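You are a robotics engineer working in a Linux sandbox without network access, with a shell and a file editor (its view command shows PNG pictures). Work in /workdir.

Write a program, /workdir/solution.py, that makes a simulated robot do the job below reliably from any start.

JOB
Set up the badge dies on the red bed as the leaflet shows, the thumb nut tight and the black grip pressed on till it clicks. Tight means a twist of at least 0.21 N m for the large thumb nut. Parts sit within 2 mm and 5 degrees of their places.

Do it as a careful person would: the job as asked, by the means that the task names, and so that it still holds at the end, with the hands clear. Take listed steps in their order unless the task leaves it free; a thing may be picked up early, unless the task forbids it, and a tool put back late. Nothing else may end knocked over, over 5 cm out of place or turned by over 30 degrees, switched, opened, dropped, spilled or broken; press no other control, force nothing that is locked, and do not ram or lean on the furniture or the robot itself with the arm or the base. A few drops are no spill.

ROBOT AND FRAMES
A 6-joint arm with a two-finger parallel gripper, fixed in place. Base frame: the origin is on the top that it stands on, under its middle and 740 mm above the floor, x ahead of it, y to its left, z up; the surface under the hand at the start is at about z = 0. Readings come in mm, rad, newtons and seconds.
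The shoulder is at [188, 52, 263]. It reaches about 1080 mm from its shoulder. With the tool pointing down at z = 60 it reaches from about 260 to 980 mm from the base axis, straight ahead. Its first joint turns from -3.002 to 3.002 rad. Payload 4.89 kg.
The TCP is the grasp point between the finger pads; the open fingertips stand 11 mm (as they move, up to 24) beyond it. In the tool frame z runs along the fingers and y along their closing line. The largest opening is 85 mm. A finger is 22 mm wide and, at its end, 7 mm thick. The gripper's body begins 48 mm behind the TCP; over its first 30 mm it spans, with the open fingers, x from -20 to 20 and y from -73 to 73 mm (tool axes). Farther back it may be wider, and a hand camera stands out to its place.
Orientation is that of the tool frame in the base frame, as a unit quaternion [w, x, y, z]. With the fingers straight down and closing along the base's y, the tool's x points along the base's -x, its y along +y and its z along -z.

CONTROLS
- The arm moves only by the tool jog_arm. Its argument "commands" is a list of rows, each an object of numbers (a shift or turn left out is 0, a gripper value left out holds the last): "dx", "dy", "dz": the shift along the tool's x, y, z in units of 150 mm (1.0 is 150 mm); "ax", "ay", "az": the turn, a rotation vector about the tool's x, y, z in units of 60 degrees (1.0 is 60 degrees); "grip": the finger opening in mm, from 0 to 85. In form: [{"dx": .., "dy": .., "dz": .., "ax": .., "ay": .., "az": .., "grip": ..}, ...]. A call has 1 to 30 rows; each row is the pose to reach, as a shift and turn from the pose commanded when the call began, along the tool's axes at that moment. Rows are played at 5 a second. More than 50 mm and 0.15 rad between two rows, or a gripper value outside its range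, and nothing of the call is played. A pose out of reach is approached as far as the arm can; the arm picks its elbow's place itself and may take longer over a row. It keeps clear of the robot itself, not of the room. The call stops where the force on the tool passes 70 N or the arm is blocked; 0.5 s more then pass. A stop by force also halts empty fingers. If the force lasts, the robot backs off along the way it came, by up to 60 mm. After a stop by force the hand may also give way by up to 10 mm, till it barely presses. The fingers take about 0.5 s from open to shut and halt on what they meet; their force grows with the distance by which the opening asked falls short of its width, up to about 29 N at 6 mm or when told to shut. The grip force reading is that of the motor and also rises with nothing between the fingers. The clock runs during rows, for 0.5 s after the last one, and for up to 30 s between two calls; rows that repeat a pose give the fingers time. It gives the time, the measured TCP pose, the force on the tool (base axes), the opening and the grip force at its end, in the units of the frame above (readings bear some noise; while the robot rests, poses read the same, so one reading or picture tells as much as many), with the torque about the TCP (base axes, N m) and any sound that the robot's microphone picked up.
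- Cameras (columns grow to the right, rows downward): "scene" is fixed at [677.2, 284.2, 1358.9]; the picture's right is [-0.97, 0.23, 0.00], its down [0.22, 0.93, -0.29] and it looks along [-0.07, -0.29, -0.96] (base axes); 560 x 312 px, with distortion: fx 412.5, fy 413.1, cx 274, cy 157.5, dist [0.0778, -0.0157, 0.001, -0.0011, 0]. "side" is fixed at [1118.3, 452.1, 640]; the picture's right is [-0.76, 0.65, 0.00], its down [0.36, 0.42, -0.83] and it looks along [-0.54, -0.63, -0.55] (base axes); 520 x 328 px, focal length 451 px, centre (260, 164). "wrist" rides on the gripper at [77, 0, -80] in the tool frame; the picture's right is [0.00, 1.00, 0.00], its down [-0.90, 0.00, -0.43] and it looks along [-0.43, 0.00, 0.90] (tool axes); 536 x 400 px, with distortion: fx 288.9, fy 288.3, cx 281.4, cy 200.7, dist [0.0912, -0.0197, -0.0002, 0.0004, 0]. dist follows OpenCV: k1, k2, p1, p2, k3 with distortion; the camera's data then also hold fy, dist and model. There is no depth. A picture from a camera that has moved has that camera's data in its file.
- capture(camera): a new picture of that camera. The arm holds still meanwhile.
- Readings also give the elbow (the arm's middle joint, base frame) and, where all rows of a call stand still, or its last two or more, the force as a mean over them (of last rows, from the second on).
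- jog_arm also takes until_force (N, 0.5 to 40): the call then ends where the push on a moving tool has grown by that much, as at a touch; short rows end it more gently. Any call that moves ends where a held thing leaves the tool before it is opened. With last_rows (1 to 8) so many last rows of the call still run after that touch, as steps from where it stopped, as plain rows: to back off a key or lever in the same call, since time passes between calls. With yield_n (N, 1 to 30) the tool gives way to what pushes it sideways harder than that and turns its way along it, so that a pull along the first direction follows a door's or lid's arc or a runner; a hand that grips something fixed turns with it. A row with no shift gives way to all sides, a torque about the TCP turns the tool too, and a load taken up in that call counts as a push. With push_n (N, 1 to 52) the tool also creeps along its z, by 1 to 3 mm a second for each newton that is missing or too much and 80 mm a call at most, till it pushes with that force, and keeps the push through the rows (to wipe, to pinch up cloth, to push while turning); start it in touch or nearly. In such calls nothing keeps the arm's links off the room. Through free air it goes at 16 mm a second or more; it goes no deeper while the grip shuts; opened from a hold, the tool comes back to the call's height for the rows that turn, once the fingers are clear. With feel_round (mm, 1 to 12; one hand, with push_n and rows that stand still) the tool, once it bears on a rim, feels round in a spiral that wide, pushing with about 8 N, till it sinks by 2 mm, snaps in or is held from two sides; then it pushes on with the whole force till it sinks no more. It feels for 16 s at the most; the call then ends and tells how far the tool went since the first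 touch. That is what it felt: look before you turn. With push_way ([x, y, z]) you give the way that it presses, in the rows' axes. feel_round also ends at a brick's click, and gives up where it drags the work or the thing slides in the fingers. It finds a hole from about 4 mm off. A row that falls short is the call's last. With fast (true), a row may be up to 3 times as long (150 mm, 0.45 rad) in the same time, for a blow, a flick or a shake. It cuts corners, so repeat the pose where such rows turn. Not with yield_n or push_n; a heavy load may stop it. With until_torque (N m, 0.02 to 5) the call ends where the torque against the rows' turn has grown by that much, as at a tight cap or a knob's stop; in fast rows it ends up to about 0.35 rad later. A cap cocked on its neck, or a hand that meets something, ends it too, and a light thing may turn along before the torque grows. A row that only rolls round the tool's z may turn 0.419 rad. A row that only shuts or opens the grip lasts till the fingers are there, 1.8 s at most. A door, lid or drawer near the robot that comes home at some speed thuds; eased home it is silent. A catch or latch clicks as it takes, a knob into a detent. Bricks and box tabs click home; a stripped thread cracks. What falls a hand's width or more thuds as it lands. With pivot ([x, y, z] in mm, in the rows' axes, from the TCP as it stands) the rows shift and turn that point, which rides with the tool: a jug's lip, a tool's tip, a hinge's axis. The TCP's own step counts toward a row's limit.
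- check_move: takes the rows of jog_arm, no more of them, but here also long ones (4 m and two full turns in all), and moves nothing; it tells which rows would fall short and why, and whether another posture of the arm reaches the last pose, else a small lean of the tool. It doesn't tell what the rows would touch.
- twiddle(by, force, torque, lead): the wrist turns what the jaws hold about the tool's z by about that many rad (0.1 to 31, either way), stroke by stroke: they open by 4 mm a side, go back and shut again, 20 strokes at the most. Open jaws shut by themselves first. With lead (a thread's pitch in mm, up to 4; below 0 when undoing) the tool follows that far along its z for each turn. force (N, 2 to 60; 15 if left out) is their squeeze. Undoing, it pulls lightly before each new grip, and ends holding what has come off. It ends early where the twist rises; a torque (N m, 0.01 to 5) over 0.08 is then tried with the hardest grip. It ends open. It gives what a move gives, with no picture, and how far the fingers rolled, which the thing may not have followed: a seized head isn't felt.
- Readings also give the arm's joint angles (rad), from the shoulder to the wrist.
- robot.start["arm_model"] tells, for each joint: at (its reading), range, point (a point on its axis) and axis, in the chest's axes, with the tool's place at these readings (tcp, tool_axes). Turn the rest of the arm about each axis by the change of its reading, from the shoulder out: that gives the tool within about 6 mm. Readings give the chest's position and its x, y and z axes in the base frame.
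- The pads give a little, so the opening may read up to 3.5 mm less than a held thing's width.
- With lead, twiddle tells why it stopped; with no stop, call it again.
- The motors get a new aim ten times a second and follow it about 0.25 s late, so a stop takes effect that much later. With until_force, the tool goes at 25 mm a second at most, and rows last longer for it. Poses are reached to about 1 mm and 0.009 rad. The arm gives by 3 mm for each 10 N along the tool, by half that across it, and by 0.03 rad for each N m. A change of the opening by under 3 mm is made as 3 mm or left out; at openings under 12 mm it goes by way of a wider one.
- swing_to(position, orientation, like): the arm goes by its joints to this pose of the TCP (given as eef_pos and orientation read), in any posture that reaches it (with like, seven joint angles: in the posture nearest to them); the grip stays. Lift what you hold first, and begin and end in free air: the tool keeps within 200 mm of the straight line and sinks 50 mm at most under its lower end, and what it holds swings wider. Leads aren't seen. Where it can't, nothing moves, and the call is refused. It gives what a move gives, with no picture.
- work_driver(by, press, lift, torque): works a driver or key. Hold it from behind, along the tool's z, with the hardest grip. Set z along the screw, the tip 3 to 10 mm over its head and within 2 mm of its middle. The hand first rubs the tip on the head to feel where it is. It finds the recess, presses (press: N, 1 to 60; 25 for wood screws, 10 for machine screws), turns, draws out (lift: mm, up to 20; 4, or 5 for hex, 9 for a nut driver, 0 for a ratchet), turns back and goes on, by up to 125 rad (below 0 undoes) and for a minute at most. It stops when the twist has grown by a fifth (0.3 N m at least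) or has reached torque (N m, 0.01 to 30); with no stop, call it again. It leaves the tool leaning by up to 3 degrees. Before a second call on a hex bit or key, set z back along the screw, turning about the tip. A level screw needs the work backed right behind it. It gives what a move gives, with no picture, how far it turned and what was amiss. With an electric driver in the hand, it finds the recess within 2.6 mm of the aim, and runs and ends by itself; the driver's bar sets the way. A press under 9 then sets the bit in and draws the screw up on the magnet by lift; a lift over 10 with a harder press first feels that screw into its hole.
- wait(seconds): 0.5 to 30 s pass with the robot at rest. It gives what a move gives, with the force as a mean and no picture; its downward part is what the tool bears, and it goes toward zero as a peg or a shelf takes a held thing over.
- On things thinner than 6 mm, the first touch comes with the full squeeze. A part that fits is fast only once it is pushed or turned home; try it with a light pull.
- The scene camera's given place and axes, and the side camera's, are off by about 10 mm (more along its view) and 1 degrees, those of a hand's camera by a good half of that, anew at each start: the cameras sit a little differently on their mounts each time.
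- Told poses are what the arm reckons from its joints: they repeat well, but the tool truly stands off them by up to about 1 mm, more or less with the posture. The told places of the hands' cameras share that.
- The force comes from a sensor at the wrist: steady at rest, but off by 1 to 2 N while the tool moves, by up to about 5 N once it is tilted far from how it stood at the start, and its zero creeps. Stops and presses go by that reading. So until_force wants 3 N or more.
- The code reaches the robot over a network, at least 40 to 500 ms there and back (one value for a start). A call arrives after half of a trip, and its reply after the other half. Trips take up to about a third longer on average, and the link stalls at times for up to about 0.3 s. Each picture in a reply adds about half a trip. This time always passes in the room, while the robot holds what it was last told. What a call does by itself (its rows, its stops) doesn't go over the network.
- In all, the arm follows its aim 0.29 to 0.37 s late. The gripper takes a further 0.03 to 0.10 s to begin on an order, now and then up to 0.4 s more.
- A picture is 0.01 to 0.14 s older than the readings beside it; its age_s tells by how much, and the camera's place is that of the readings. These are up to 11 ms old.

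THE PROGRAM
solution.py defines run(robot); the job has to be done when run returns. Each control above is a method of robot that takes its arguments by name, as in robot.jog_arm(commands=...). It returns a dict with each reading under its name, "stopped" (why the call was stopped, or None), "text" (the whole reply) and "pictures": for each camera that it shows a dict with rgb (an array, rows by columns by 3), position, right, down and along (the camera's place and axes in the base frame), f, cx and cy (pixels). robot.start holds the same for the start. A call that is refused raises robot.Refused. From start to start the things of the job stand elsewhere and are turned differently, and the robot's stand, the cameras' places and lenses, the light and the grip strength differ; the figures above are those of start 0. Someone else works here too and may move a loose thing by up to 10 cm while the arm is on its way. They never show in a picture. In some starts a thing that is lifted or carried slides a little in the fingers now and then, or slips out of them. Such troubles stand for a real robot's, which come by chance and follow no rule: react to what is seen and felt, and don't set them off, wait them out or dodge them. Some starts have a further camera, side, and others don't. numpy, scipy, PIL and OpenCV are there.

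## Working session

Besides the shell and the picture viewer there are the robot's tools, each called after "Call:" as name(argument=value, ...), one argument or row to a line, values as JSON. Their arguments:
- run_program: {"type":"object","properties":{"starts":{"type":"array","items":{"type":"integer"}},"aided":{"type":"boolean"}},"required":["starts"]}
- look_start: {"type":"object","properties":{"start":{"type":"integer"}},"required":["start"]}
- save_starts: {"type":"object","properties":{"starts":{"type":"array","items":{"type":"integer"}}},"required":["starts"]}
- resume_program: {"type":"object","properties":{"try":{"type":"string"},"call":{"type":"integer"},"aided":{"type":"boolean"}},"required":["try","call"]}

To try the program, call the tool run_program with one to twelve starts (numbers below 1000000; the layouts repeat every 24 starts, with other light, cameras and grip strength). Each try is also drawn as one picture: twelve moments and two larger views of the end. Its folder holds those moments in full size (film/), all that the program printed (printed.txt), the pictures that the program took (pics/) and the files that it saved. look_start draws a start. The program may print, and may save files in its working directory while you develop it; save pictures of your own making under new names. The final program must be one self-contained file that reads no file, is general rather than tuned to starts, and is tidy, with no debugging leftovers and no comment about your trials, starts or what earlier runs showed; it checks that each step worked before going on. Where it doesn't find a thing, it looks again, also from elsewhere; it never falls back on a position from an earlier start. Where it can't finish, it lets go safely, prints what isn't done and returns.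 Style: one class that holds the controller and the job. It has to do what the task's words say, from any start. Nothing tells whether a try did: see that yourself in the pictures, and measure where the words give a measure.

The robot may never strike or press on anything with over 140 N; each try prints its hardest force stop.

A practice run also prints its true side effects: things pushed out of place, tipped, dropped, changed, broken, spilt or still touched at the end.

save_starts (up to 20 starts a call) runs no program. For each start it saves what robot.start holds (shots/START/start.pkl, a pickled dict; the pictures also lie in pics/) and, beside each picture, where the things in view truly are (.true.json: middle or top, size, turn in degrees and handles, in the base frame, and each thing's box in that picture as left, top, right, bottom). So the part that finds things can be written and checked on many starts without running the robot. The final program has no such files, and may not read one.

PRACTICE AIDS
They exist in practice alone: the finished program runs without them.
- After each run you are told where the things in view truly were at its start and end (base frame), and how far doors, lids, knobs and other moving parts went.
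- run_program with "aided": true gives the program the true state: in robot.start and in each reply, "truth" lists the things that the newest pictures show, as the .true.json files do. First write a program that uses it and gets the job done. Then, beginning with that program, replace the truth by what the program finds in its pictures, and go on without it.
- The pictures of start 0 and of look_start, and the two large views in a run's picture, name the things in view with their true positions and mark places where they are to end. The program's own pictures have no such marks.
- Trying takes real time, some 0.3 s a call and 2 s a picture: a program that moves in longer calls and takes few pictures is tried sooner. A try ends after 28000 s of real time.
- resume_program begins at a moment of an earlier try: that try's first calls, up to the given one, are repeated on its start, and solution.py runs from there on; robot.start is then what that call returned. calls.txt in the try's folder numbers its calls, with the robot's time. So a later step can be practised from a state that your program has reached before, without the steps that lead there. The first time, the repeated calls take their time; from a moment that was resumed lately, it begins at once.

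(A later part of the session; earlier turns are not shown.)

```bash
cd /workdir/dev; cat p3_view.py
```

```text
def make_view(picture, mount=np.zeros(6)):
    """A picture with its camera's pose and lens, and its colours relative to the wooden top."""
    u, _, v = np.linalg.svd(np.column_stack([picture[k] for k in ("right", "down", "along")]))
    rgb = np.asarray(picture["rgb"], np.float32)
    view = Record(told=frame(picture["position"], u @ v), rgb=rgb,
                  focal=np.array([picture["f"], picture.get("fy", picture["f"])]),
                  centre=np.array([picture["cx"], picture["cy"]]),
                  dist=np.array(picture.get("dist", np.zeros(5)), float),
                  clear=np.ones(rgb.shape[:2], np.float32))
    logs = np.log(cv2.GaussianBlur(rgb, (0, 0), 0.6) + 8)
    tones = np.dstack([logs[..., 0] - logs[..., 1], logs[..., 2] - logs[..., 1], logs[..., 1]])
    red, blue, light = tones.transpose(2, 0, 1)
    wooden = (red > 0.05) & (red < 0.5) & (blue < -0.2) & (blue > -0.8) & (light > 4.2)
    wood = np.median(tones[wooden] if wooden.mean() > 0.02 else tones.reshape(-1, 3), axis=0)
    view.tones = tones - wood
    # Edges are sought in an image that plays down mere shadows on the wood and lifts dark places.
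    dimness = np.clip(cv2.GaussianBlur(view.tones[..., 2], (0, 0), 6), -1.5, 0)[..., None]
    relative = rgb / np.exp(wood[2] + 0.8 * dimness + np.float32([wood[0], 0, wood[1]]))
    view.ink = relative @ np.float32([[10, 70, -25], [10, -70, -25], [10, 0, 50]])
    remount(view, mount)
    return view


def remount(view, mount):
    """Corrects the told camera pose by a shift and a turn in the camera's own axes."""
    view.place = to_world(view.told, mount[:3])
    view.axes = view.told.axes @ rotation(mount[3:])


def project(view, points):
    """The pixels of points; those far outside the field of view come out off the picture."""
    local = to_local(view, points)
    depth = np.maximum(local[..., 2], 1e-3)
    x, y = np.clip(local[..., 0] / depth, -1.6, 1.6), np.clip(local[..., 1] / depth, -1.6, 1.6)
    k1, k2, p1, p2, k3 = view.dist
    r = x * x + y * y
    gain = 1 + r * (k1 + r * (k2 + r * k3))
    bent = [x * gain + 2 * p1 * x * y + p2 * (r + 2 * x * x),
            y * gain + 2 * p2 * x * y + p1 * (r + 2 * y * y)]
    return np.stack(bent, -1) * view.focal + view.centre


def sample(image, pixels, interpolation=cv2.INTER_LINEAR):
    """An image's values at a 2-D array of pixels, zero off the picture."""
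    pixels = pixels.astype(np.float32)
    return cv2.remap(image, pixels[..., 0], pixels[..., 1], interpolation)


def mask_hand(view, tool, gap):
    """Marks what the fingers, their links and the palm hide in a picture of the hand camera."""
    tip, half = fingertip(gap), gap / 2
    stations = [(11.5, half - 0.3, half + 8, tip + 0.5), (12.5, half - 0.3, half + 15, tip - 20),
                (14, half - 0.3, half + 24, tip - 39), (21, 0.6 * half, 75, -45)]
    for side in (-1, 1):
        for pair in zip(stations, stations[1:]):
            corners = [(sx * x, side * y, z) for x, inner, outer, z in pair
                       for sx in (-1, 1) for y in (inner, outer)]
            mask_solid(view, to_world(tool, corners))
    mask_solid(view, to_world(tool, lattice(40, 40, 10, (2, 2, 2)) - UP * 63))
    view.clear[:3] = view.clear[-3:] = view.clear[:, :3] = view.clear[:, -3:] = 0


def silhouette(view, points):
    """The pixels that a convex solid, given by points that fill it, covers in a picture."""
    covered = np.zeros(view.clear.shape, np.uint8)
    ahead = points[to_local(view, points)[:, 2] > 5]
    if len(ahead) > 2:
        cv2.fillConvexPoly(covered, cv2.convexHull(np.int32(project(view, ahead))), 1)
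    return covered


def mask_solid(view, points):
    view.clear[silhouette(view, points) > 0] = 0


def ramp(values, low, high):
    """Rises from 0 at low to 1 at high, whichever of the two is greater."""
    return np.clip((values - low) / (high - low), 0, 1).astype(np.float32)


def colour_match(view, colour):
    """How well each pixel matches a named colour, from 0 to 1."""
    red, blue, light = view.tones.transpose(2, 0, 1)
    if colour == "red":
        return ramp(red + blue, 0.3, 0.55) * ramp(red, -0.05, 0.1)
    if colour == "blue":
        return ramp(blue, 0.5, 0.7) * ramp(red, -0.25, -0.4)
    if colour == "green":
        return ramp(red, -0.3, -0.5) * ramp(blue, 0.3, 0.1)
    if colour == "gold":
        glare = ramp(view.rgb[..., 1], 215, 240) * ramp(light, 0.3, 0.45) * ramp(blue, 0.35, 0.25)
        return np.maximum(ramp(blue, -0.15, -0.35) * ramp(red, -0.45, -0.3), glare)
    if colour == "black":
        dark = np.maximum(ramp(light, -0.3, -0.7) * ramp(blue, 0.05, 0.2),
                          ramp(light, -1.1, -1.4) * ramp(blue, -0.3, -0.15))
        return dark * ramp(abs(red + 0.1), 0.45, 0.3)
    neutral = ramp(blue, 0.1, 0.25) * ramp(red, 0.0, -0.1)
    if colour == "white":
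        return neutral * ramp(light, -0.1, 0.15)
    if colour == "grey":
        return neutral * ramp(light, -1.1, -0.7) * ramp(red, -0.55, -0.4)
    return ramp(abs(red), 0.2, 0.1) * ramp(abs(blue), 0.3, 0.18)


def grid_around(centre, reach, cell):
    """A level grid of points about a centre: rows along y, columns along x."""
    ticks = np.arange(-round(reach / cell), round(reach / cell) + 1) * cell
    x, y = np.meshgrid(ticks, ticks)
    return np.dstack([x, y, 0 * x]) + centre


def level_shifts(reach):
    return grid_around(np.zeros(3), reach, 0.6).reshape(-1, 3)


def seen_from_above(views, colour, grid):
    """The views' mean colour match on a grid, and where any of them sees the grid."""
    total, weight = 0.0, 0.0
    for view in views:
        pixels = project(view, grid)
        clear = sample(view.clear, pixels)
        total = total + clear * sample(colour_match(view, colour), pixels)
        weight = weight + clear
    return total / (weight + 1e-6), np.minimum(weight, 1)


def best_patch(image, grid, inside, around, angles, allowed=True):
    """Where a rectangle holds a colour and the rest of a larger one lacks it: (score, pose).

    The rectangles are given as (half length, least y, greatest y) in the pose's frame.
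    """
    cell = grid[0, 1, 0] - grid[0, 0, 0]
    spots = grid_around(np.zeros(3), np.hypot(around[0], np.abs(around[1:]).max()) + cell, cell)
    best = (-1.0, None)
    for angle in angles:
        x, y, _ = (spots @ turned(angle)).transpose(2, 0, 1)
        inner, outer = (ramp(np.minimum(half - abs(x), np.minimum(y - low, high - y)),
                             -cell / 2, cell / 2) for half, low, high in (inside, around))
        kernel = inner / inner.sum() - (outer - inner) / (outer - inner).sum()
        scores = cv2.filter2D(image, -1, kernel, borderType=cv2.BORDER_CONSTANT) * allowed
        index = np.unravel_index(scores.argmax(), scores.shape)
        if scores[index] > best[0]:
            best = (float(scores[index]), frame(grid[index], turned(angle)))
    return best


def edge_profiles(view, image, points, tangents, reach):
    """An image's slope across a projected outline, at offsets of up to reach pixels."""
    pixels = project(view, points)
    along = unit(project(view, points + 0.3 * tangents) - pixels)
    normals = np.column_stack([-along[:, 1], along[:, 0]])
    offsets = np.arange(-reach - 0.75, reach + 0.76, 0.25)
    lines = pixels[:, None] + offsets[None, :, None] * normals[:, None]
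    values = sum(sample(image, lines + k * along[:, None], cv2.INTER_CUBIC) for k in (-0.8, 0, 0.8))
    values = values.reshape(*lines.shape[:2], -1) / 3
    clear = sample(view.clear, lines)[:, 2:-2] > 0.99
    return Record(pixels=pixels, normals=normals, offsets=offsets[2:-2], clear=clear,
                  slopes=(values[:, 4:] - values[:, :-4]) * clear[..., None])


def nearest_edges(profiles, strength, reach):
    """The strongest nearby peak of each profile: its pixel and its strength."""
    peaks = np.zeros_like(strength)
    middle = strength[:, 1:-1]
    peaks[:, 1:-1] = middle * ((middle >= strength[:, 2:]) & (middle >= strength[:, :-2])
                               & profiles.clear[:, 2:] & profiles.clear[:, :-2])
    index = (peaks * np.exp(-0.5 * (profiles.offsets / reach) ** 2)).argmax(1)
    rows, index = np.arange(len(index)), np.clip(index, 1, strength.shape[1] - 2)
    before, at, after = (strength[rows, index + k] for k in (-1, 0, 1))
    fine = np.clip(0.5 * (after - before) / (2 * at - before - after + 1e-6), -1, 1)
    offsets = profiles.offsets[index] + 0.25 * fine
    return profiles.pixels + offsets[:, None] * profiles.normals, peaks[rows, index]


def rectangle_edges(length, width, z, skip=0.0):
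    """Points and outward normals along a rectangle, without the middle of its short sides."""
    long = np.arange(-length / 2 + 5, length / 2 - 4, 4.0)
    short = np.linspace(-width / 2 + 4, width / 2 - 4, 25)
    short = short[abs(short) >= skip]
    points, normals = [], []
    for side in (-1, 1):
        points += [(x, side * width / 2, z) for x in long]
        points += [(side * length / 2, y, z) for y in short]
        normals += [(0, side, 0)] * len(long) + [(side, 0, 0)] * len(short)
    return np.array(points, float), np.array(normals, float)


def bed_outline(view, middle):
    """The bed's rounded top edges as a camera sees them, and which of them face away from it."""
    points, normals = rectangle_edges(BED_LENGTH - 2 * BED_FILLET, BED_WIDTH - 2 * BED_FILLET,
                                      BED_TOP - BED_FILLET, skip=15)
    points, normals = to_world(middle, points), normals @ middle.axes.T
    tangents, rays = np.cross(UP, normals), points - view.place
    grazing = unit(np.cross(rays, tangents))
    return points + BED_FILLET * grazing, tangents, (rays * normals).sum(1) > 0


def fit_bed_and_mount(views, middle):
    """Fits the bed's pose and the hand camera's offset on its mount to several views at once."""
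    def apply(values):
        for view in views:
            remount(view, values[:6])
        return frame(level(values[6:8]), turned(values[8]))

    def misses(values):
        bed = apply(values)
        parts = [((project(view, bed_outline(view, bed)[0][used]) - pixels) * normals).sum(1)
                 for view, (used, pixels, normals) in zip(views, edges)]
        return np.concatenate(parts + [values[:6] / [8, 8, 8, 0.02, 0.02, 0.02]])

    values = np.r_[np.zeros(6), middle.place[:2], heading(middle)]
    for reach in (36, 20, 8, 4, 2):
        bed, edges = apply(values), []
        for view in views:
            points, tangents, far = bed_outline(view, bed)
            image = (view.rgb @ np.float32([1, -1.5, 0.4]) if reach < 10
                     else 80 * colour_match(view, "red"))
            profiles = edge_profiles(view, image, points, tangents, reach)
            pixels, strength = nearest_edges(profiles, -profiles.slopes[..., 0], reach)
            used = far & (strength > 6)
            edges.append((used, pixels[used], profiles.normals[used]))
        fit = least_squares(misses, values, loss="cauchy", f_scale=reach / 5, x_scale="jac",
                            max_nfev=20)
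        values = fit.x
    agreeing = np.count_nonzero(abs(fit.fun) < 0.6) / len(views)
    return apply(values), values[:6], agreeing



def part_outline(view, part, pose):
    """Points and tangents, in a part's frame, of those of its edges that a camera can see."""
    def rim(x, y, z, radius):
        outward = circle(1.0, 0.0, int(16 + 2 * radius))
        return radius * outward + (x, y, z), np.cross(UP, outward)

    from_above = to_local(pose, view.place)[2] > part.height / 2
    if part is PLATE:
        points, normals = rectangle_edges(PLATE_LENGTH, PLATE_WIDTH, PLATE_TOP * from_above)
        pieces = [(points, np.cross(UP, normals))]
        pieces += [rim(x, y, PLATE_TOP * from_above, radius) for x, y, radius in PLATE_HOLES]
    else:
        pieces = [rim(0, 0, z, radius) for radius, z in (part.rims if from_above else part.under)]
        if part.hull:
            hull = part.hull if from_above else part.hull + part.under
            points, tangents = map(np.vstack, zip(*[rim(0, 0, z, r) for r, z in hull]))
            pixels = np.float32(project(view, to_world(pose, points)))
            outer = cv2.convexHull(pixels, returnPoints=False)[:, 0]
            pieces.append((points[outer], tangents[outer]))
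    return tuple(map(np.vstack, zip(*pieces)))


def best_shift(view, part, pose, shifts):
    """The shift of a pose that puts most of a part's outline on edges: (score, pose)."""
    points, tangents = part_outline(view, part, pose)
    pixels = project(view, to_world(pose, points))
    along = unit(project(view, to_world(pose, points + 0.3 * tangents)) - pixels)
    across = np.column_stack([-along[:, 1], along[:, 0]])
    pixels = project(view, to_world(pose, points)[None] + shifts[:, None])
    steps = np.linalg.norm(sample(view.ink, pixels + across) - sample(view.ink, pixels - across), axis=2)
    clear = sample(view.clear, pixels + 2 * across) * sample(view.clear, pixels - 2 * across)
    scores = (clear * steps / (steps + 12) + 0.3 * (1 - clear)).mean(1)
    return float(scores.max()), frame(pose.place + shifts[scores.argmax()], pose.axes)


def fit_part(views, part, pose, freedom, reaches=(3, 2, 1.5)):
    """Fits a part's edges to the views: its pose, and the share of its edges that were found.

    The freedom tells how far the pose may shift and turn in its own axes.
    """
    freedom = np.array(freedom, float) * [1, 1, 1, 1, 1, part is PLATE]
    free, middle = freedom > 0, UP * part.height / 2

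    def moved(values):
        change = np.zeros(6)
        change[free] = values * freedom[free]
        axes = pose.axes @ rotation(change[3:])
        return frame(to_world(pose, middle + change[:3]) - axes @ middle, axes)

    def misses(values):
        trial = moved(values)
        return np.concatenate([((project(view, to_world(trial, points)) - pixels) * normals).sum(1)
                               for view, points, pixels, normals in edges] + [0.5 * values])

    values = np.zeros(free.sum())
    for reach in reaches:
        trial, edges, expected = moved(values), [], 0
        for view in views:
            points, tangents = part_outline(view, part, trial)
            profiles = edge_profiles(view, view.ink, to_world(trial, points),
                                     tangents @ trial.axes.T, reach)
            pixels, strength = nearest_edges(profiles, np.linalg.norm(profiles.slopes, axis=2), reach)
            used = strength > 2.5
            expected += np.count_nonzero(profiles.clear.all(1))
            edges.append((view, points[used], pixels[used], profiles.normals[used]))
        fit = least_squares(misses, values, loss="cauchy", f_scale=reach / 3, max_nfev=15)
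        values = fit.x
    found = np.count_nonzero(abs(fit.fun[:-len(values)]) < 0.8)
    return moved(values), found / max(expected, 20)


def spot_round_part(view, part, grid):
    """A score for each grid point: a round part's colour is there, and not around it."""
    inner, outer, height = part.face
    cell, match = grid[0, 1, 0] - grid[0, 0, 0], colour_match(view, part.colour)
    top, foot = (project(view, grid + UP * z) for z in (height, 0.0))
    clear, on_face = sample(view.clear, top), sample(match, top)
    column = np.minimum(on_face, sample(match, foot))
    if part.height > 20:
        column = np.minimum(column, sample(match, project(view, grid + UP * part.height)))
    radii = np.linalg.norm(grid_around(np.zeros(3), part.radius + 12, cell), axis=2)

    def mean_within(image, low, high):
        kernel = ramp(np.minimum(radii - low + cell * (low == 0), high - radii), -cell / 2, cell / 2)
        seen, total = (cv2.filter2D(layer, -1, kernel / kernel.sum(), borderType=cv2.BORDER_CONSTANT)
                       for layer in (clear, clear * image))
        return total / (seen + 1e-3), seen

    inside, seen = mean_within(on_face, inner, outer)
    around, _ = mean_within(column, part.radius + 1.5, part.radius + 8)
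    hollow = mean_within(column, 0, inner - 2)[0] if inner else 0
    return (inside - 1.5 * around - 0.3 * hollow) * ramp(seen, 0.5, 0.9)


def ground_in_view(view):
    """A grid on the table that covers the nearer part of a picture."""
    height = view.place[2]
    ahead = level(view.axes[:, 2]) * min(height / max(-view.axes[2, 2], 0.3), 400)
    return grid_around(level(view.place) + ahead, min(1.15 * height, 450), np.clip(height / 190, 1, 2))


def round_candidates(view, part, grid, allowed):
    """The likeliest places of a round part in a view, as (score, part, pose)."""
    scores, found = spot_round_part(view, part, grid) * allowed, []
    for _ in range(3):
        index = np.unravel_index(scores.argmax(), scores.shape)
        if scores[index] < 0.35:
            break
        _, pose = best_shift(view, part, frame(grid[index]), level_shifts(7))
        pose, share = fit_part([view], part, pose, SLIDE)
        found.append((float(scores[index] * share), part, pose))
        scores = scores * (np.linalg.norm(grid - grid[index], axis=2) > 1.2 * part.radius)
    return found


def plate_patch(image, grid, allowed):
    """Where an image on a grid has a patch of the plate's shape: (score, pose)."""
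    half = np.array([PLATE_LENGTH, -PLATE_WIDTH, PLATE_WIDTH]) / 2
    return best_patch(image, grid, half, half + [12, -12, 12], np.radians(np.arange(0, 180, 3)),
                      allowed)


def plate_candidates(views, grid, allowed):
    """The likeliest place of the plate in the views, as (score, part, pose)."""
    grid = grid[::2, ::2] + UP * PLATE_TOP
    grey, seen = seen_from_above(views, "grey", grid)
    score, pose = plate_patch(grey + 0.35 * (1 - seen), grid, allowed[::2, ::2])
    if score < 0.45:
        return []
    pose, _ = fit_part(views, PLATE, frame(level(pose.place), pose.axes), SLIDE, (10, 5, 3))
    view = max(views, key=lambda view: sample(view.clear, project(
        view, to_world(pose, lattice(PLATE_LENGTH, PLATE_WIDTH, 0))[None])).sum())
    shifts = np.arange(-40, 40, 0.5)[:, None] * pose.axes[:, 0]
    _, pose = max((best_shift(view, PLATE, frame(pose.place, pose.axes @ turned(turn)), shifts)
                   for turn in (0, np.pi)), key=lambda option: option[0])
    pose, share = fit_part(views, PLATE, pose, SLIDE)
    return [(1.0 + score * share, PLATE, pose)] if share > 0.45 else []


def without_overlaps(candidates, least):
    """The best candidate for each part, no two of them in one place."""
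    chosen = {}
    for score, part, pose in sorted(candidates, key=lambda candidate: -candidate[0]):
        free = all(distance_across(footprint(other, place), pose.place) > 0.6 * part.radius
                   for _, other, place in chosen.values())
        if score > least and part.name not in chosen and free:
            chosen[part.name] = (score, part, pose)
    return list(chosen.values())


def evidence_of(view, part, others):
    """For each pixel: 1 where it shows a part's colour, -1 where it shows the table or the bed."""
    match = colour_match(view, part.colour)
    for other, pose in others:
        covered = cv2.dilate(silhouette(view, body_of(other, pose)), np.ones((5, 5))) > 0
        covered &= view.clear > 0
        if part is COLLAR and other is PLATE and covered.any():
            _, blue, light = (view.tones[covered] - np.median(view.tones[covered], axis=0)).T
            match[covered] = colour_match(view, "grey")[covered] * ramp(light - 2 * blue, 0.15, 0.3)
        elif other.colour in LOOKALIKES[part.colour]:
            match[covered] = 0
    backdrop = np.maximum(colour_match(view, "wood"), colour_match(view, "red"))
    return np.float32((match - (1 - match) * (0.3 + 0.7 * backdrop)) * view.clear)


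def spot_fallen(views, evidence, part, grid, allowed):
    """Where on a grid the views agree best on a patch of a part's colour: (score, its middle)."""
    span = np.linalg.norm(grid_around(np.zeros(3), 2 * part.radius, 3), axis=2)
    inner, outer = span <= part.radius, (span > 1.4 * part.radius) & (span <= 2 * part.radius)
    kernel, found = np.float32(inner / inner.sum() - 1.2 * outer / outer.sum()), []
    for height in (10, 22, 34, 46, 58):
        raised = grid + UP * height
        layers = [sample(np.maximum(image, 0), project(view, raised))
                  for view, image in zip(views, evidence)]
        if part is PLATE:
            found.append(plate_patch(np.mean(layers, axis=0), raised, allowed))
            continue
        patches = [cv2.filter2D(layer, -1, kernel) for layer in layers]
        scores = (np.mean(patches, axis=0) - 0.3 * np.std(patches, axis=0)) * allowed
        found.append((float(scores.max()), frame(raised.reshape(-1, 3)[scores.argmax()])))
    return max(found, key=lambda option: option[0])


def fit_fallen(views, evidence, part, middle):
    """The pose, at any lean, whose silhouettes cover a part's colour best: (score, pose)."""
    pieces = pieces_of(part)
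    bores = [circle(part.bore, z) for z in (0, part.height)] if part.bore > 10 else []
    points = np.vstack(pieces + bores) - middle_of(part, frame(np.zeros(3)))
    ends = np.cumsum([len(piece) for piece in pieces + bores])[:-1]

    def rated(place, axes):
        world, total, area = points @ axes.T + place, 0.0, 0.0
        for view, image in zip(views, evidence):
            pixels = np.clip(project(view, world), 0, np.array(image.shape[::-1]) - 1)
            low, high = np.int32(pixels.min(0)), np.int32(pixels.max(0)) + 1
            window = image[low[1]:high[1], low[0]:high[0]]
            shapes = [cv2.fillConvexPoly(np.zeros(window.shape, np.uint8), cv2.convexHull(group), 1, 8, 4)
                      for group in np.split(np.int32((pixels - low) * 16), ends)]
            shape = shapes[0] | shapes[len(pieces) - 1]
            if bores:
                shape &= ~(shapes[-1] & shapes[-2])
            scale = (np.linalg.norm(middle.place - view.place) / view.focal[0]) ** 2
            total, area = total + scale * window[shape > 0].sum(), area + scale * shape.sum()
        sunk = max(0.0, -1 - world[:, 2].min())
        return Record(value=total - 0.03 * sunk * area, share=total / (area + 1), place=place, axes=axes)

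    def climb(best, shift, turn):
        for _ in range(8):
            start = best
            for step in np.vstack([np.eye(3), -np.eye(3)]):
                best = max(best, rated(best.place + shift * step, best.axes), key=lambda r: r.value)
                if turn and (part is PLATE or not step[2]):
                    trial = rated(best.place, best.axes @ rotation(turn * step))
                    best = max(best, trial, key=lambda r: r.value)
            if best is start:
                break
        return best

    if part is PLATE:
        starts = [middle.axes @ rotation([roll, pitch, 0]) for roll in (-1.0, -0.5, 0, 0.5, 1.0)
                  for pitch in (-0.2, 0, 0.2)]
    else:
        starts = [turned(azimuth) @ rotation([0, lean, 0])
                  for lean in np.radians(np.arange(0, 91 if part.reversible else 181, 30))
                  for azimuth in np.linspace(0, 2 * np.pi, int(2 + 11.5 * np.sin(lean)))[:-1]]
    trials = [rated(middle.place, axes) for axes in starts]
    for keep, shift, turn in ((60, 4, 0), (16, 2, 0.2), (6, 1, 0.1), (3, 0.5, 0.04)):
        trials = [climb(trial, shift, turn * (0.3 if part is PLATE else 1))
                  for trial in sorted(trials, key=lambda r: -r.value)[:keep]]
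    best = max(trials, key=lambda r: r.value)
    return best.share, frame(best.place - middle_of(part, frame(np.zeros(3), best.axes)), best.axes)


def fit_any_way_round(views, part, rough):
    """Refines a rough pose by the edges, which also tell which way round it lies: (pose, share)."""
    def refined(starts):
        return [fit_part(views, part, start, ANY_WAY, (8, 5, 3, 2, 1.5)) for start in starts]

    flips = np.eye(3)[:3 if part is PLATE else 1]
    fits = refined([rough] + [turned_over(part, rough, axis) for axis in flips])
    if max(share for _, share in fits) < 0.65:
        fits += refined(reoriented(part, rough, turned(turn) @ rough.axes)
                        for turn in np.radians(np.arange(30, 360, 30)))
    pose, share = max(fits, key=lambda fit: fit[1])
    log('   ways', [(round(np.degrees(lean_of(p))), round(s, 2)) for p, s in fits])  #D
    return turned_over(part, pose) if part.reversible and pose.axes[2, 2] < 0 else pose, share
```

```bash
cd /workdir/dev; cat p4_motion.py
```

```text
class BadgeDieSetter:
    """The arm's controller and the job."""

    def __init__(self, robot):
        self.robot = robot
        self.shoulder = (np.array(robot.start["chest position"], float)
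                         + robot.start["arm_model"]["point"][0])
        self.mount = np.zeros(6)
        self.bed = None
        self.leaflet = None
        self.overview = []
        self.work_yaw = 0.0
        self.loose = {}
        self.fitted = {}
        self.held = None
        self.fallen = {}
        self.moved_aside = set()
        self.clicked = False
        self.note(robot.start)
        self.adopt_measured_pose()

    # Readings and plain moves

    def note(self, reply):
        w, x, y, z = reply["orientation"]
        self.tool = frame(reply["eef_pos"], Rotation.from_quat([x, y, z, w]).as_matrix())
        self.gap = reply["finger_gap"]
        self.reply = reply
        self.clicked |= any(sound in str(reply.get("heard")) for sound in ("snap", "click"))
        return reply

    def adopt_measured_pose(self):
        """Takes the measured pose as the commanded one, after a call that ended on its own."""
        self.aim = frame(self.tool.place, self.tool.axes)
        joints, axes = self.reply["joint angles"], self.tool.axes
        rough = np.pi + joints[0] - joints[-1]
        yaw = rough + wrapped(np.arctan2(axes[0, 1], -axes[1, 1]) - rough)
        self.pose = tool_pose(self.tool.place, yaw, float(np.arctan2(-axes[2, 0], -axes[2, 2])))

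    def rows(self, poses, grip=None):
        rows = []
        for pose in poses:
            shift = to_local(self.aim, pose.place) / 150
            turn = rotation_vector(self.aim.axes.T @ pose.axes) / np.radians(60)
            rows.append(dict(zip(("dx", "dy", "dz", "ax", "ay", "az"),
                                 map(float, np.r_[shift, turn]))))
            if grip is not None:
                rows[-1]["grip"] = float(grip)
        return rows

    def follow(self, poses, grip=None, **options):
        """Runs through tool poses; tells whether a touch that was asked for ended the move."""
        for first in range(0, len(poses), 22):
            chunk = poses[first:first + 22]
            reply = self.note(self.robot.jog_arm(commands=self.rows(chunk, grip), **options))
            goal = chunk[-1]
            miss = self.tool.place - goal.place
            if reply["stopped"] or np.linalg.norm(miss) > 10:
                self.adopt_measured_pose()
                if "as much as was asked" in (reply["stopped"] or ""):
                    return True
                raise InterruptedError(reply["stopped"] or "the arm fell short")
            # The arm lands within a step of the commanded pose, so only the mean miss is drift.
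            drift = rotation(0.3 * rotation_vector(self.tool.axes @ goal.axes.T))
            self.aim, self.pose = frame(goal.place + 0.3 * miss, drift @ goal.axes), goal
        return False

    def move(self, pose, step=30.0, grip=None, **options):
        return self.follow(in_steps(self.pose, pose, step) + [pose], grip, **options)

    def settle(self, pose, tolerance=0.55):
        """Repeats the approach to a pose till the measured one agrees with it."""
        for _ in range(4):
            slant = np.linalg.norm(rotation_vector(self.tool.axes @ pose.axes.T))
            miss = self.tool.place - pose.place
            if np.hypot(*miss[:2]) < tolerance and abs(miss[2]) < 1.0 and slant < 0.011:
                return
            self.move(pose)

    def push(self, force, **options):
        """Pushes along the fingers with a steady force, then eases off."""
        self.note(self.robot.jog_arm(commands=[{}] * 7, push_n=force, **options))
        log('   push', force, options, self.tool.place, self.reply['contact_force'], self.reply['stopped'], self.reply.get('felt'))  #D
        self.note(self.robot.jog_arm(commands=[{}] * 7, push_n=2))
        self.adopt_measured_pose()

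    def set_grip(self, gap):
        self.note(self.robot.jog_arm(commands=[{"grip": float(gap)}]))

    def squeeze(self, yielding=False):
        """Shuts the fingers in small steps, so that they meet the part gently."""
        rows = [{"grip": float(gap)} for gap in self.gap - np.arange(4, 24, 4) if gap > 12]
        if yielding:
            self.note(self.robot.jog_arm(commands=rows + [{"grip": 0.0}] * 6, yield_n=8))
        else:
            self.note(self.robot.jog_arm(commands=rows + [{"grip": 0.0}]))
        if yielding or self.reply["stopped"]:
            self.adopt_measured_pose()
            self.set_grip(0)

    # Planning

    def posture(self, pose):
        """The arm's span, its last joint's angle and spheres on its links at a tool pose."""
        wrist = pose.place - HAND * pose.axes[:, 2] - self.shoulder
        bearing = (np.arctan2(wrist[1], wrist[0])
                   - np.arcsin(min(WRIST_OFFSET / np.hypot(*wrist[:2]), 1)))
        left = turned(bearing)[:, 1]
        knuckle = wrist - WRIST_LINK * unit(np.cross(pose.axes[:, 2], left)) - WRIST_OFFSET * left
        span = np.linalg.norm(knuckle)
        along = np.clip((span ** 2 + UPPER_ARM ** 2 - FOREARM ** 2) / (2 * span), 0, UPPER_ARM)
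        elbow = (along * knuckle + np.sqrt(UPPER_ARM ** 2 - along ** 2)
                 * np.cross(knuckle, left)) / span
        centres = [elbow + (knuckle - elbow) * share for share in np.linspace(0, 1, 7)]
        centres += [knuckle + WRIST_OFFSET * left * share for share in (-0.1, 0.5, 1)] + [wrist]
        rough = np.pi + bearing - pose.yaw
        roll = rough + wrapped(np.arctan2(left @ pose.axes[:, 0], left @ pose.axes[:, 1]) - rough)
        ahead = turned(bearing)[:, 0]
        return Record(span=span * np.sign(knuckle @ ahead), roll=roll, lean=-elbow @ ahead,
                      centres=np.array(centres) + self.shoulder)

    def spheres(self, pose, gap):
        """The centres and radii of spheres on the hand and the arm, and which are on the hand."""
        hand, arm = hand_spheres(gap), self.posture(pose).centres
        radii = np.r_[hand[:, 3], ELBOW_RADIUS, np.full(len(arm) - 1, LINK_RADIUS)]
        return np.vstack([to_world(pose, hand[:, :3]), arm]), radii, radii < LINK_RADIUS

    def facing(self, place, yaw, tilt=0.0):
        """A tool pose, its yaw shifted by whole turns into the last joint's range."""
        roll = self.posture(tool_pose(place, yaw, tilt)).roll
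        return tool_pose(place, yaw + roll - wrapped(roll), tilt)

    def room(self, pose, gap):
        """The least margin that a pose leaves to the furniture and to the arm's limits."""
        arm, longest = self.posture(pose), max(SPAN_LIMITS[1], self.posture(self.pose).span + 1)
        limit = min(arm.span - SPAN_LIMITS[0], longest - arm.span,
                    300 * (ROLL_LIMIT - abs(arm.roll)), BACK_LEAN_LIMIT - arm.lean)
        if limit < 0:
            return limit - 100
        centres, radii, on_hand = self.spheres(pose, gap)
        margins = [self.distance_to_furniture(centres) - radii]
        if self.leaflet is not None:
            margins.append((distance_to_walls(self.leaflet, centres) - radii)[on_hand])
        if self.held:
            margins.append(self.distance_to_furniture(self.held_body(pose)))
        return float(np.concatenate(margins).min())

    def distance_to_furniture(self, points):
        distances = [distance_to_block(block(frame(STAND_MIDDLE), *STAND_SIZE), points),
                     np.linalg.norm((points - POST_PLACE)[:, :2], axis=1) - POST_RADIUS]
        if self.leaflet is not None:
            distances.append(distance_to_leaflet(self.leaflet, points))
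        return np.min(distances, axis=0)

    def held_body(self, pose):
        """Points on the held part, with the tool at a pose."""
        return body_of(self.held.part, absolute(pose, self.held.seat))

    def bed_middle(self):
        return frame(to_world(self.bed, [BED_MIDDLE, 0, 0]), self.bed.axes)

    def bed_block(self):
        return block(self.bed_middle(), BED_LENGTH, BED_WIDTH, BED_TOP)

    def assembly(self):
        """A block around all that stands on the bed."""
        if self.fitted:
            return block(self.bed_middle(), PLATE_LENGTH + 6, 48, ASSEMBLY_TOP)
        return block(self.bed, 60, 30, STUD_TOP[2])

    def known_parts(self, without):
        places = {**self.fallen, **self.loose, **self.fitted}
        return [(part, places[part.name]) for part in PARTS if part is not without and part.name in places]

    def obstacles(self, without):
        """Blocks for the bed, its lugs, its stud and all parts but one."""
        blocks = [self.bed_block(), block(self.bed_middle(), BED_LENGTH + 44, 24, 12.0),
                  block(self.bed, 0, 0, STUD_TOP[2], 4.0)]
        for part, pose in self.known_parts(without):
            if part is PLATE:
                blocks.append(block(pose, PLATE_LENGTH, PLATE_WIDTH, pose.place[2] + PLATE_TOP))
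                blocks += [block(frame(to_world(pose, [x, 0, 0])), 0, 0, pose.place[2] + part.height, 5.0)
                           for x in PLATE_PEGS]
            else:
                blocks.append(footprint(part, pose))
        return blocks

    def clearance(self, pose, gap, obstacles):
        """How far the hand and the arm keep from low obstacles."""
        centres, radii, _ = self.spheres(pose, gap)
        over_table = np.where(radii > 20, centres[:, 2], np.inf)
        return float((np.min([distance_to_block(o, centres) for o in obstacles] + [over_table], axis=0) - radii).min())

    def depth_under(self, pose, gap):
        """How far the hand, or what it holds, reaches under the TCP."""
        hand = hand_spheres(gap)
        lowest = (to_world(pose, hand[:, :3])[:, 2] - hand[:, 3]).min()
        if self.held:
            lowest = min(lowest, self.held_body(pose)[:, 2].min())
        return pose.place[2] - lowest

    def least_height(self, pose, gap):
        """How high the TCP has to travel at a spot: a held part goes low, except over the bed."""
        if self.leaflet is None:
            return LEAFLET_HEIGHT + 45
        floor = ASSEMBLY_TOP + 15
        if self.held:
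            near = distance_across(self.assembly(), self.held_body(pose)).min()
            near -= 60 * abs(np.sin(pose.tilt))
            floor = np.interp(near, [16, 32], [self.assembly().top + 10, CARRY_HEIGHT])
        return floor + self.depth_under(pose, gap)

    def route(self, goal, via, floor, gap):
        """Tool poses to a goal: straight up, across at a height that clears all, straight down."""
        corners = np.array([self.pose.place] + via + [goal.place])[:, :2]
        lengths = np.r_[0, np.cumsum(np.linalg.norm(np.diff(corners, axis=0), axis=1) + 1e-6)]
        count = int(np.ceil(max(lengths[-1] / (16 if self.held else 36), 1,
                                np.hypot(goal.yaw - self.pose.yaw, goal.tilt - self.pose.tilt)
                                / 0.135)))
        across = []
        for share in np.linspace(0, 1, count + 1):
            pose = between(self.pose, goal, share)
            pose.place[:2] = [np.interp(share * lengths[-1], lengths, c) for c in corners.T]
            pose.place[2] = max(pose.place[2], floor, self.least_height(pose, gap))
            across.append(pose)
        poses = [self.pose]
        for pose in [across[0]] + across + [across[-1], goal]:
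            poses += in_steps(poses[-1], pose, 25 if self.held else 44)
        return poses[1:] + [goal]

    def travel(self, goal, grip=None, liked=()):
        """Goes to a pose by the first route that keeps well clear, or else by the clearest."""
        gap = self.gap if grip is None else max(grip, self.gap)
        detours = [list(liked), []]
        if self.bed is not None:
            feet = [to_world(self.bed, [np.clip(to_local(self.bed, pose.place)[0], -150, 300), 0, 0])
                    for pose in (self.pose, goal)]
            detours += [feet[:1], feet[1:], feet, [self.bed.place]]
        halfway = (self.pose.place + goal.place) / 2
        detours += [[halfway + out * unit(level(halfway - self.shoulder))] for out in (80, 180, -80)]
        swing = np.sign(wrapped(self.toward_base(goal.place) - self.toward_base(self.pose.place)))
        detours.append([self.shoulder + turned(swing * turn) @ (self.pose.place - self.shoulder)
                        for turn in (0.1, 0.2, 0.4)])
        ends = min(self.room(self.pose, gap), self.room(goal, gap))
        best = (-np.inf, None)
        for floor, via in itertools.product((0.0, SURVEY_HEIGHT), detours):
            if floor and best[0] >= min(8, ends - 1):
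                break
            poses = self.route(goal, via, floor, gap)
            room = min(self.room(pose, gap) for pose in poses)
            if room > best[0]:
                best = (room, poses)
            if room >= min(25, ends - 1):
                break
        if best[0] < min(15, ends - 1): log('   ROUTE', round(best[0]), round(ends), self.pose.place.round(), goal.place.round())  #D
        if best[0] < min(0, self.room(self.pose, gap) - 4):
            raise InterruptedError("there is no clear way for the arm")
        self.follow(best[1], grip)

    def viewpoint(self, target, height, slant, yaws):
        """The handiest pose that puts the camera at a height, or higher, seeing a point aslant."""
        for rise in (0, 50, 100, 170, 250):
            options = []
            for tilt, yaw, extra in itertools.product((0, -0.25, 0.25, 0.5), yaws, (0, 0.25, 0.5)):
                if not -0.06 < slant + extra - tilt < 0.6:
                    continue
                back = (height + rise - target[2]) * np.tan(slant + extra)
                camera = level(target, height + rise) + back * turned(yaw)[:, 0]
                pose = self.facing(camera - tool_pose(UP, yaw, tilt).axes @ CAMERA_PLACE, yaw, tilt)
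                room = self.room(pose, 85)
                cost = (max(0, 35 - room) / 5 + 4 * extra + 2 * abs(tilt)
                        + 0.5 * abs(wrapped(yaw - yaws[0])) + 0.1 * abs(pose.yaw - self.pose.yaw))
                if room > 8:
                    options.append((cost, pose))
            if options:
                return min(options, key=lambda option: option[0])[1]
        raise InterruptedError("there is no clear place to look from")

    # Looking

    def look(self, camera="wrist"):
        return self.view_of(self.robot.capture(camera=camera), camera)

    def view_of(self, reply, camera):
        if camera != "wrist":
            return make_view(reply["pictures"][camera])
        view = make_view(reply["pictures"][camera], self.mount)
        view.tool = self.tool
        mask_hand(view, self.tool, self.gap)
        return view

    def look_at(self, target, height, slant, yaws):
        self.travel(self.viewpoint(target, height, slant, yaws))
        return self.look()

    def tour(self, stations):
        """Yields a picture for each station (target, height, slant, yaws) that can be reached."""
        for station in stations:
            try:
                view = self.look_at(*station)
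            except InterruptedError as stop:
                log('   SKIPPED', stop, station[0])  #D
                continue
            view.target = station[0]
            yield view

    def high_over(self, spot, turn=0.0, height=SURVEY_HEIGHT + 80):
        """A station that looks nearly straight down on a spot."""
        return level(spot), height, 0.15, self.all_yaws(self.toward_base(spot) + turn)

    def all_yaws(self, first):
        return first + np.radians([0, 30, -30, 60, -60, 90, -90, 120, -120, 150, -150, 180])

    def toward_base(self, point):
        """The yaw that puts the camera between the robot and a point."""
        return float(np.arctan2(*(self.shoulder - point)[1::-1]))

    def spot_bed(self, views, centre, reach, cell):
        grid = grid_around(level(centre, BED_TOP), reach, cell)
        red, _ = seen_from_above(views, "red", grid)
        white, _ = seen_from_above(views, "white", grid)
        half = np.array([BED_LENGTH, -BED_WIDTH, BED_WIDTH]) / 2
        score, pose = best_patch(red, grid, half, half + [25, -25, 25],
                                 np.radians(np.arange(0, 180, 4)),
                                 1 - 0.8 * cv2.blur(white, (int(200 / cell),) * 2))
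        return frame(level(pose.place), pose.axes) if score > 0.3 else None

    def find_bed(self):
        """Finds the bed roughly, in the fixed cameras or else by sweeping the hand's over the table."""
        self.travel(shifted(self.pose, UP * max(0, SURVEY_HEIGHT - self.pose.place[2])), grip=85)
        start = self.robot.start
        views = [self.view_of(start, name) for name in ("scene", "side") if name in start["pictures"]]
        hints = [self.spot_bed([view], self.shoulder, 1000, 6) for view in views]
        bearing = self.toward_base(self.pose.place) + np.pi
        spots = [hint.place for hint in hints if hint is not None]
        spots += [level(self.shoulder) + 550 * turned(bearing + turn)[:, 0] for turn in (0, 0.7, -0.7)]
        for view in self.tour(map(self.high_over, spots)):
            middle = self.spot_bed([view], view.target, 350, 3)
            if middle is not None:
                return middle
        raise RuntimeError("the red bed was not found")

    def find_leaflet(self, views, middle):
        """Finds the leaflet by its foot, where white paper meets the wooden top."""
        grid = grid_around(middle.place, 480, 3)
        paper, _ = seen_from_above(views, "white", grid)
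        half, local, found = LEAFLET_WIDTH / 2, to_local(middle, grid), []
        for side in (1, -1):
            angles = heading(middle) + np.radians(np.arange(-30, 31, 1.5) + (0 if side > 0 else 180))
            found.append(best_patch(paper, grid, (half, 0, 15), (half + 60, -15, 15), angles,
                                    side * local[..., 1] > 70))
        score, foot = max(found, key=lambda option: option[0])
        if score < 0.3:
            raise RuntimeError("the leaflet was not found")
        self.leaflet = frame(level(to_world(foot, [0, -5, 0])), foot.axes)

    def survey(self, middle):
        """Three overlapping pictures of the table along the bed, from above the leaflet's height."""
        spots = [to_world(middle, [along, 0, 0]) for along in (-290, 0, 290)]
        spots.sort(key=lambda spot: apart(spot, self.shoulder))
        return list(self.tour(map(self.high_over, spots)))

    def calibrate(self, middle):
        """Circles the bed to find its exact pose and how the hand camera sits on its mount."""
        views, home = [], self.toward_base(middle.place)
        home += wrapped(2 * (heading(middle) - home)) / 2
        rounds = ([(-2.3, 160, 0.3), (-1.2, 240, 0.4), (0, 160, 0.45), (1.2, 160, 0.25),
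                   (2.3, 230, 0.3)], [(1.7, 200, 0.3), (0.6, 230, 0.2), (-0.6, 170, 0.3)])
        for stations in rounds:
            views += self.tour((level(middle.place, BED_TOP), height + BED_TOP, slant,
                                home + turn + np.array([0, 0.25, -0.25, 0.5, -0.5]))
                               for turn, height, slant in stations)
            fitted, self.mount, agreeing = fit_bed_and_mount(views, middle)
            if agreeing > 35:
                break
        else:
            raise RuntimeError("the bed's outline could not be measured")
        ends = [fitted.axes, fitted.axes @ turned(np.pi)]
        beds = [frame(fitted.place - BED_MIDDLE * axes[:, 0], axes) for axes in ends]
        tips = np.array([[STUD_TOP, PIN_TOP]])
        self.bed = min(beds, key=lambda bed: sum(
            sample(view.tones[..., 0], project(view, to_world(bed, tips))).sum() for view in views))
        return views

    def get_bearings(self):
        """Finds the bed, the leaflet and the parts, and calibrates the hand camera."""
        middle = self.find_bed()
        overview = self.survey(middle)
        self.find_leaflet(overview, middle)
        close = self.calibrate(middle)
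        for view in overview:
            remount(view, self.mount)
        self.find_leaflet(overview + close, middle)
        self.take_stock(overview)
        self.overview = overview + close
        along = [self.facing(level(self.bed.place, 80), heading(self.bed) + turn) for turn in (0, np.pi)]
        self.work_yaw = min(along, key=lambda pose: abs(self.posture(pose).roll)).yaw
```

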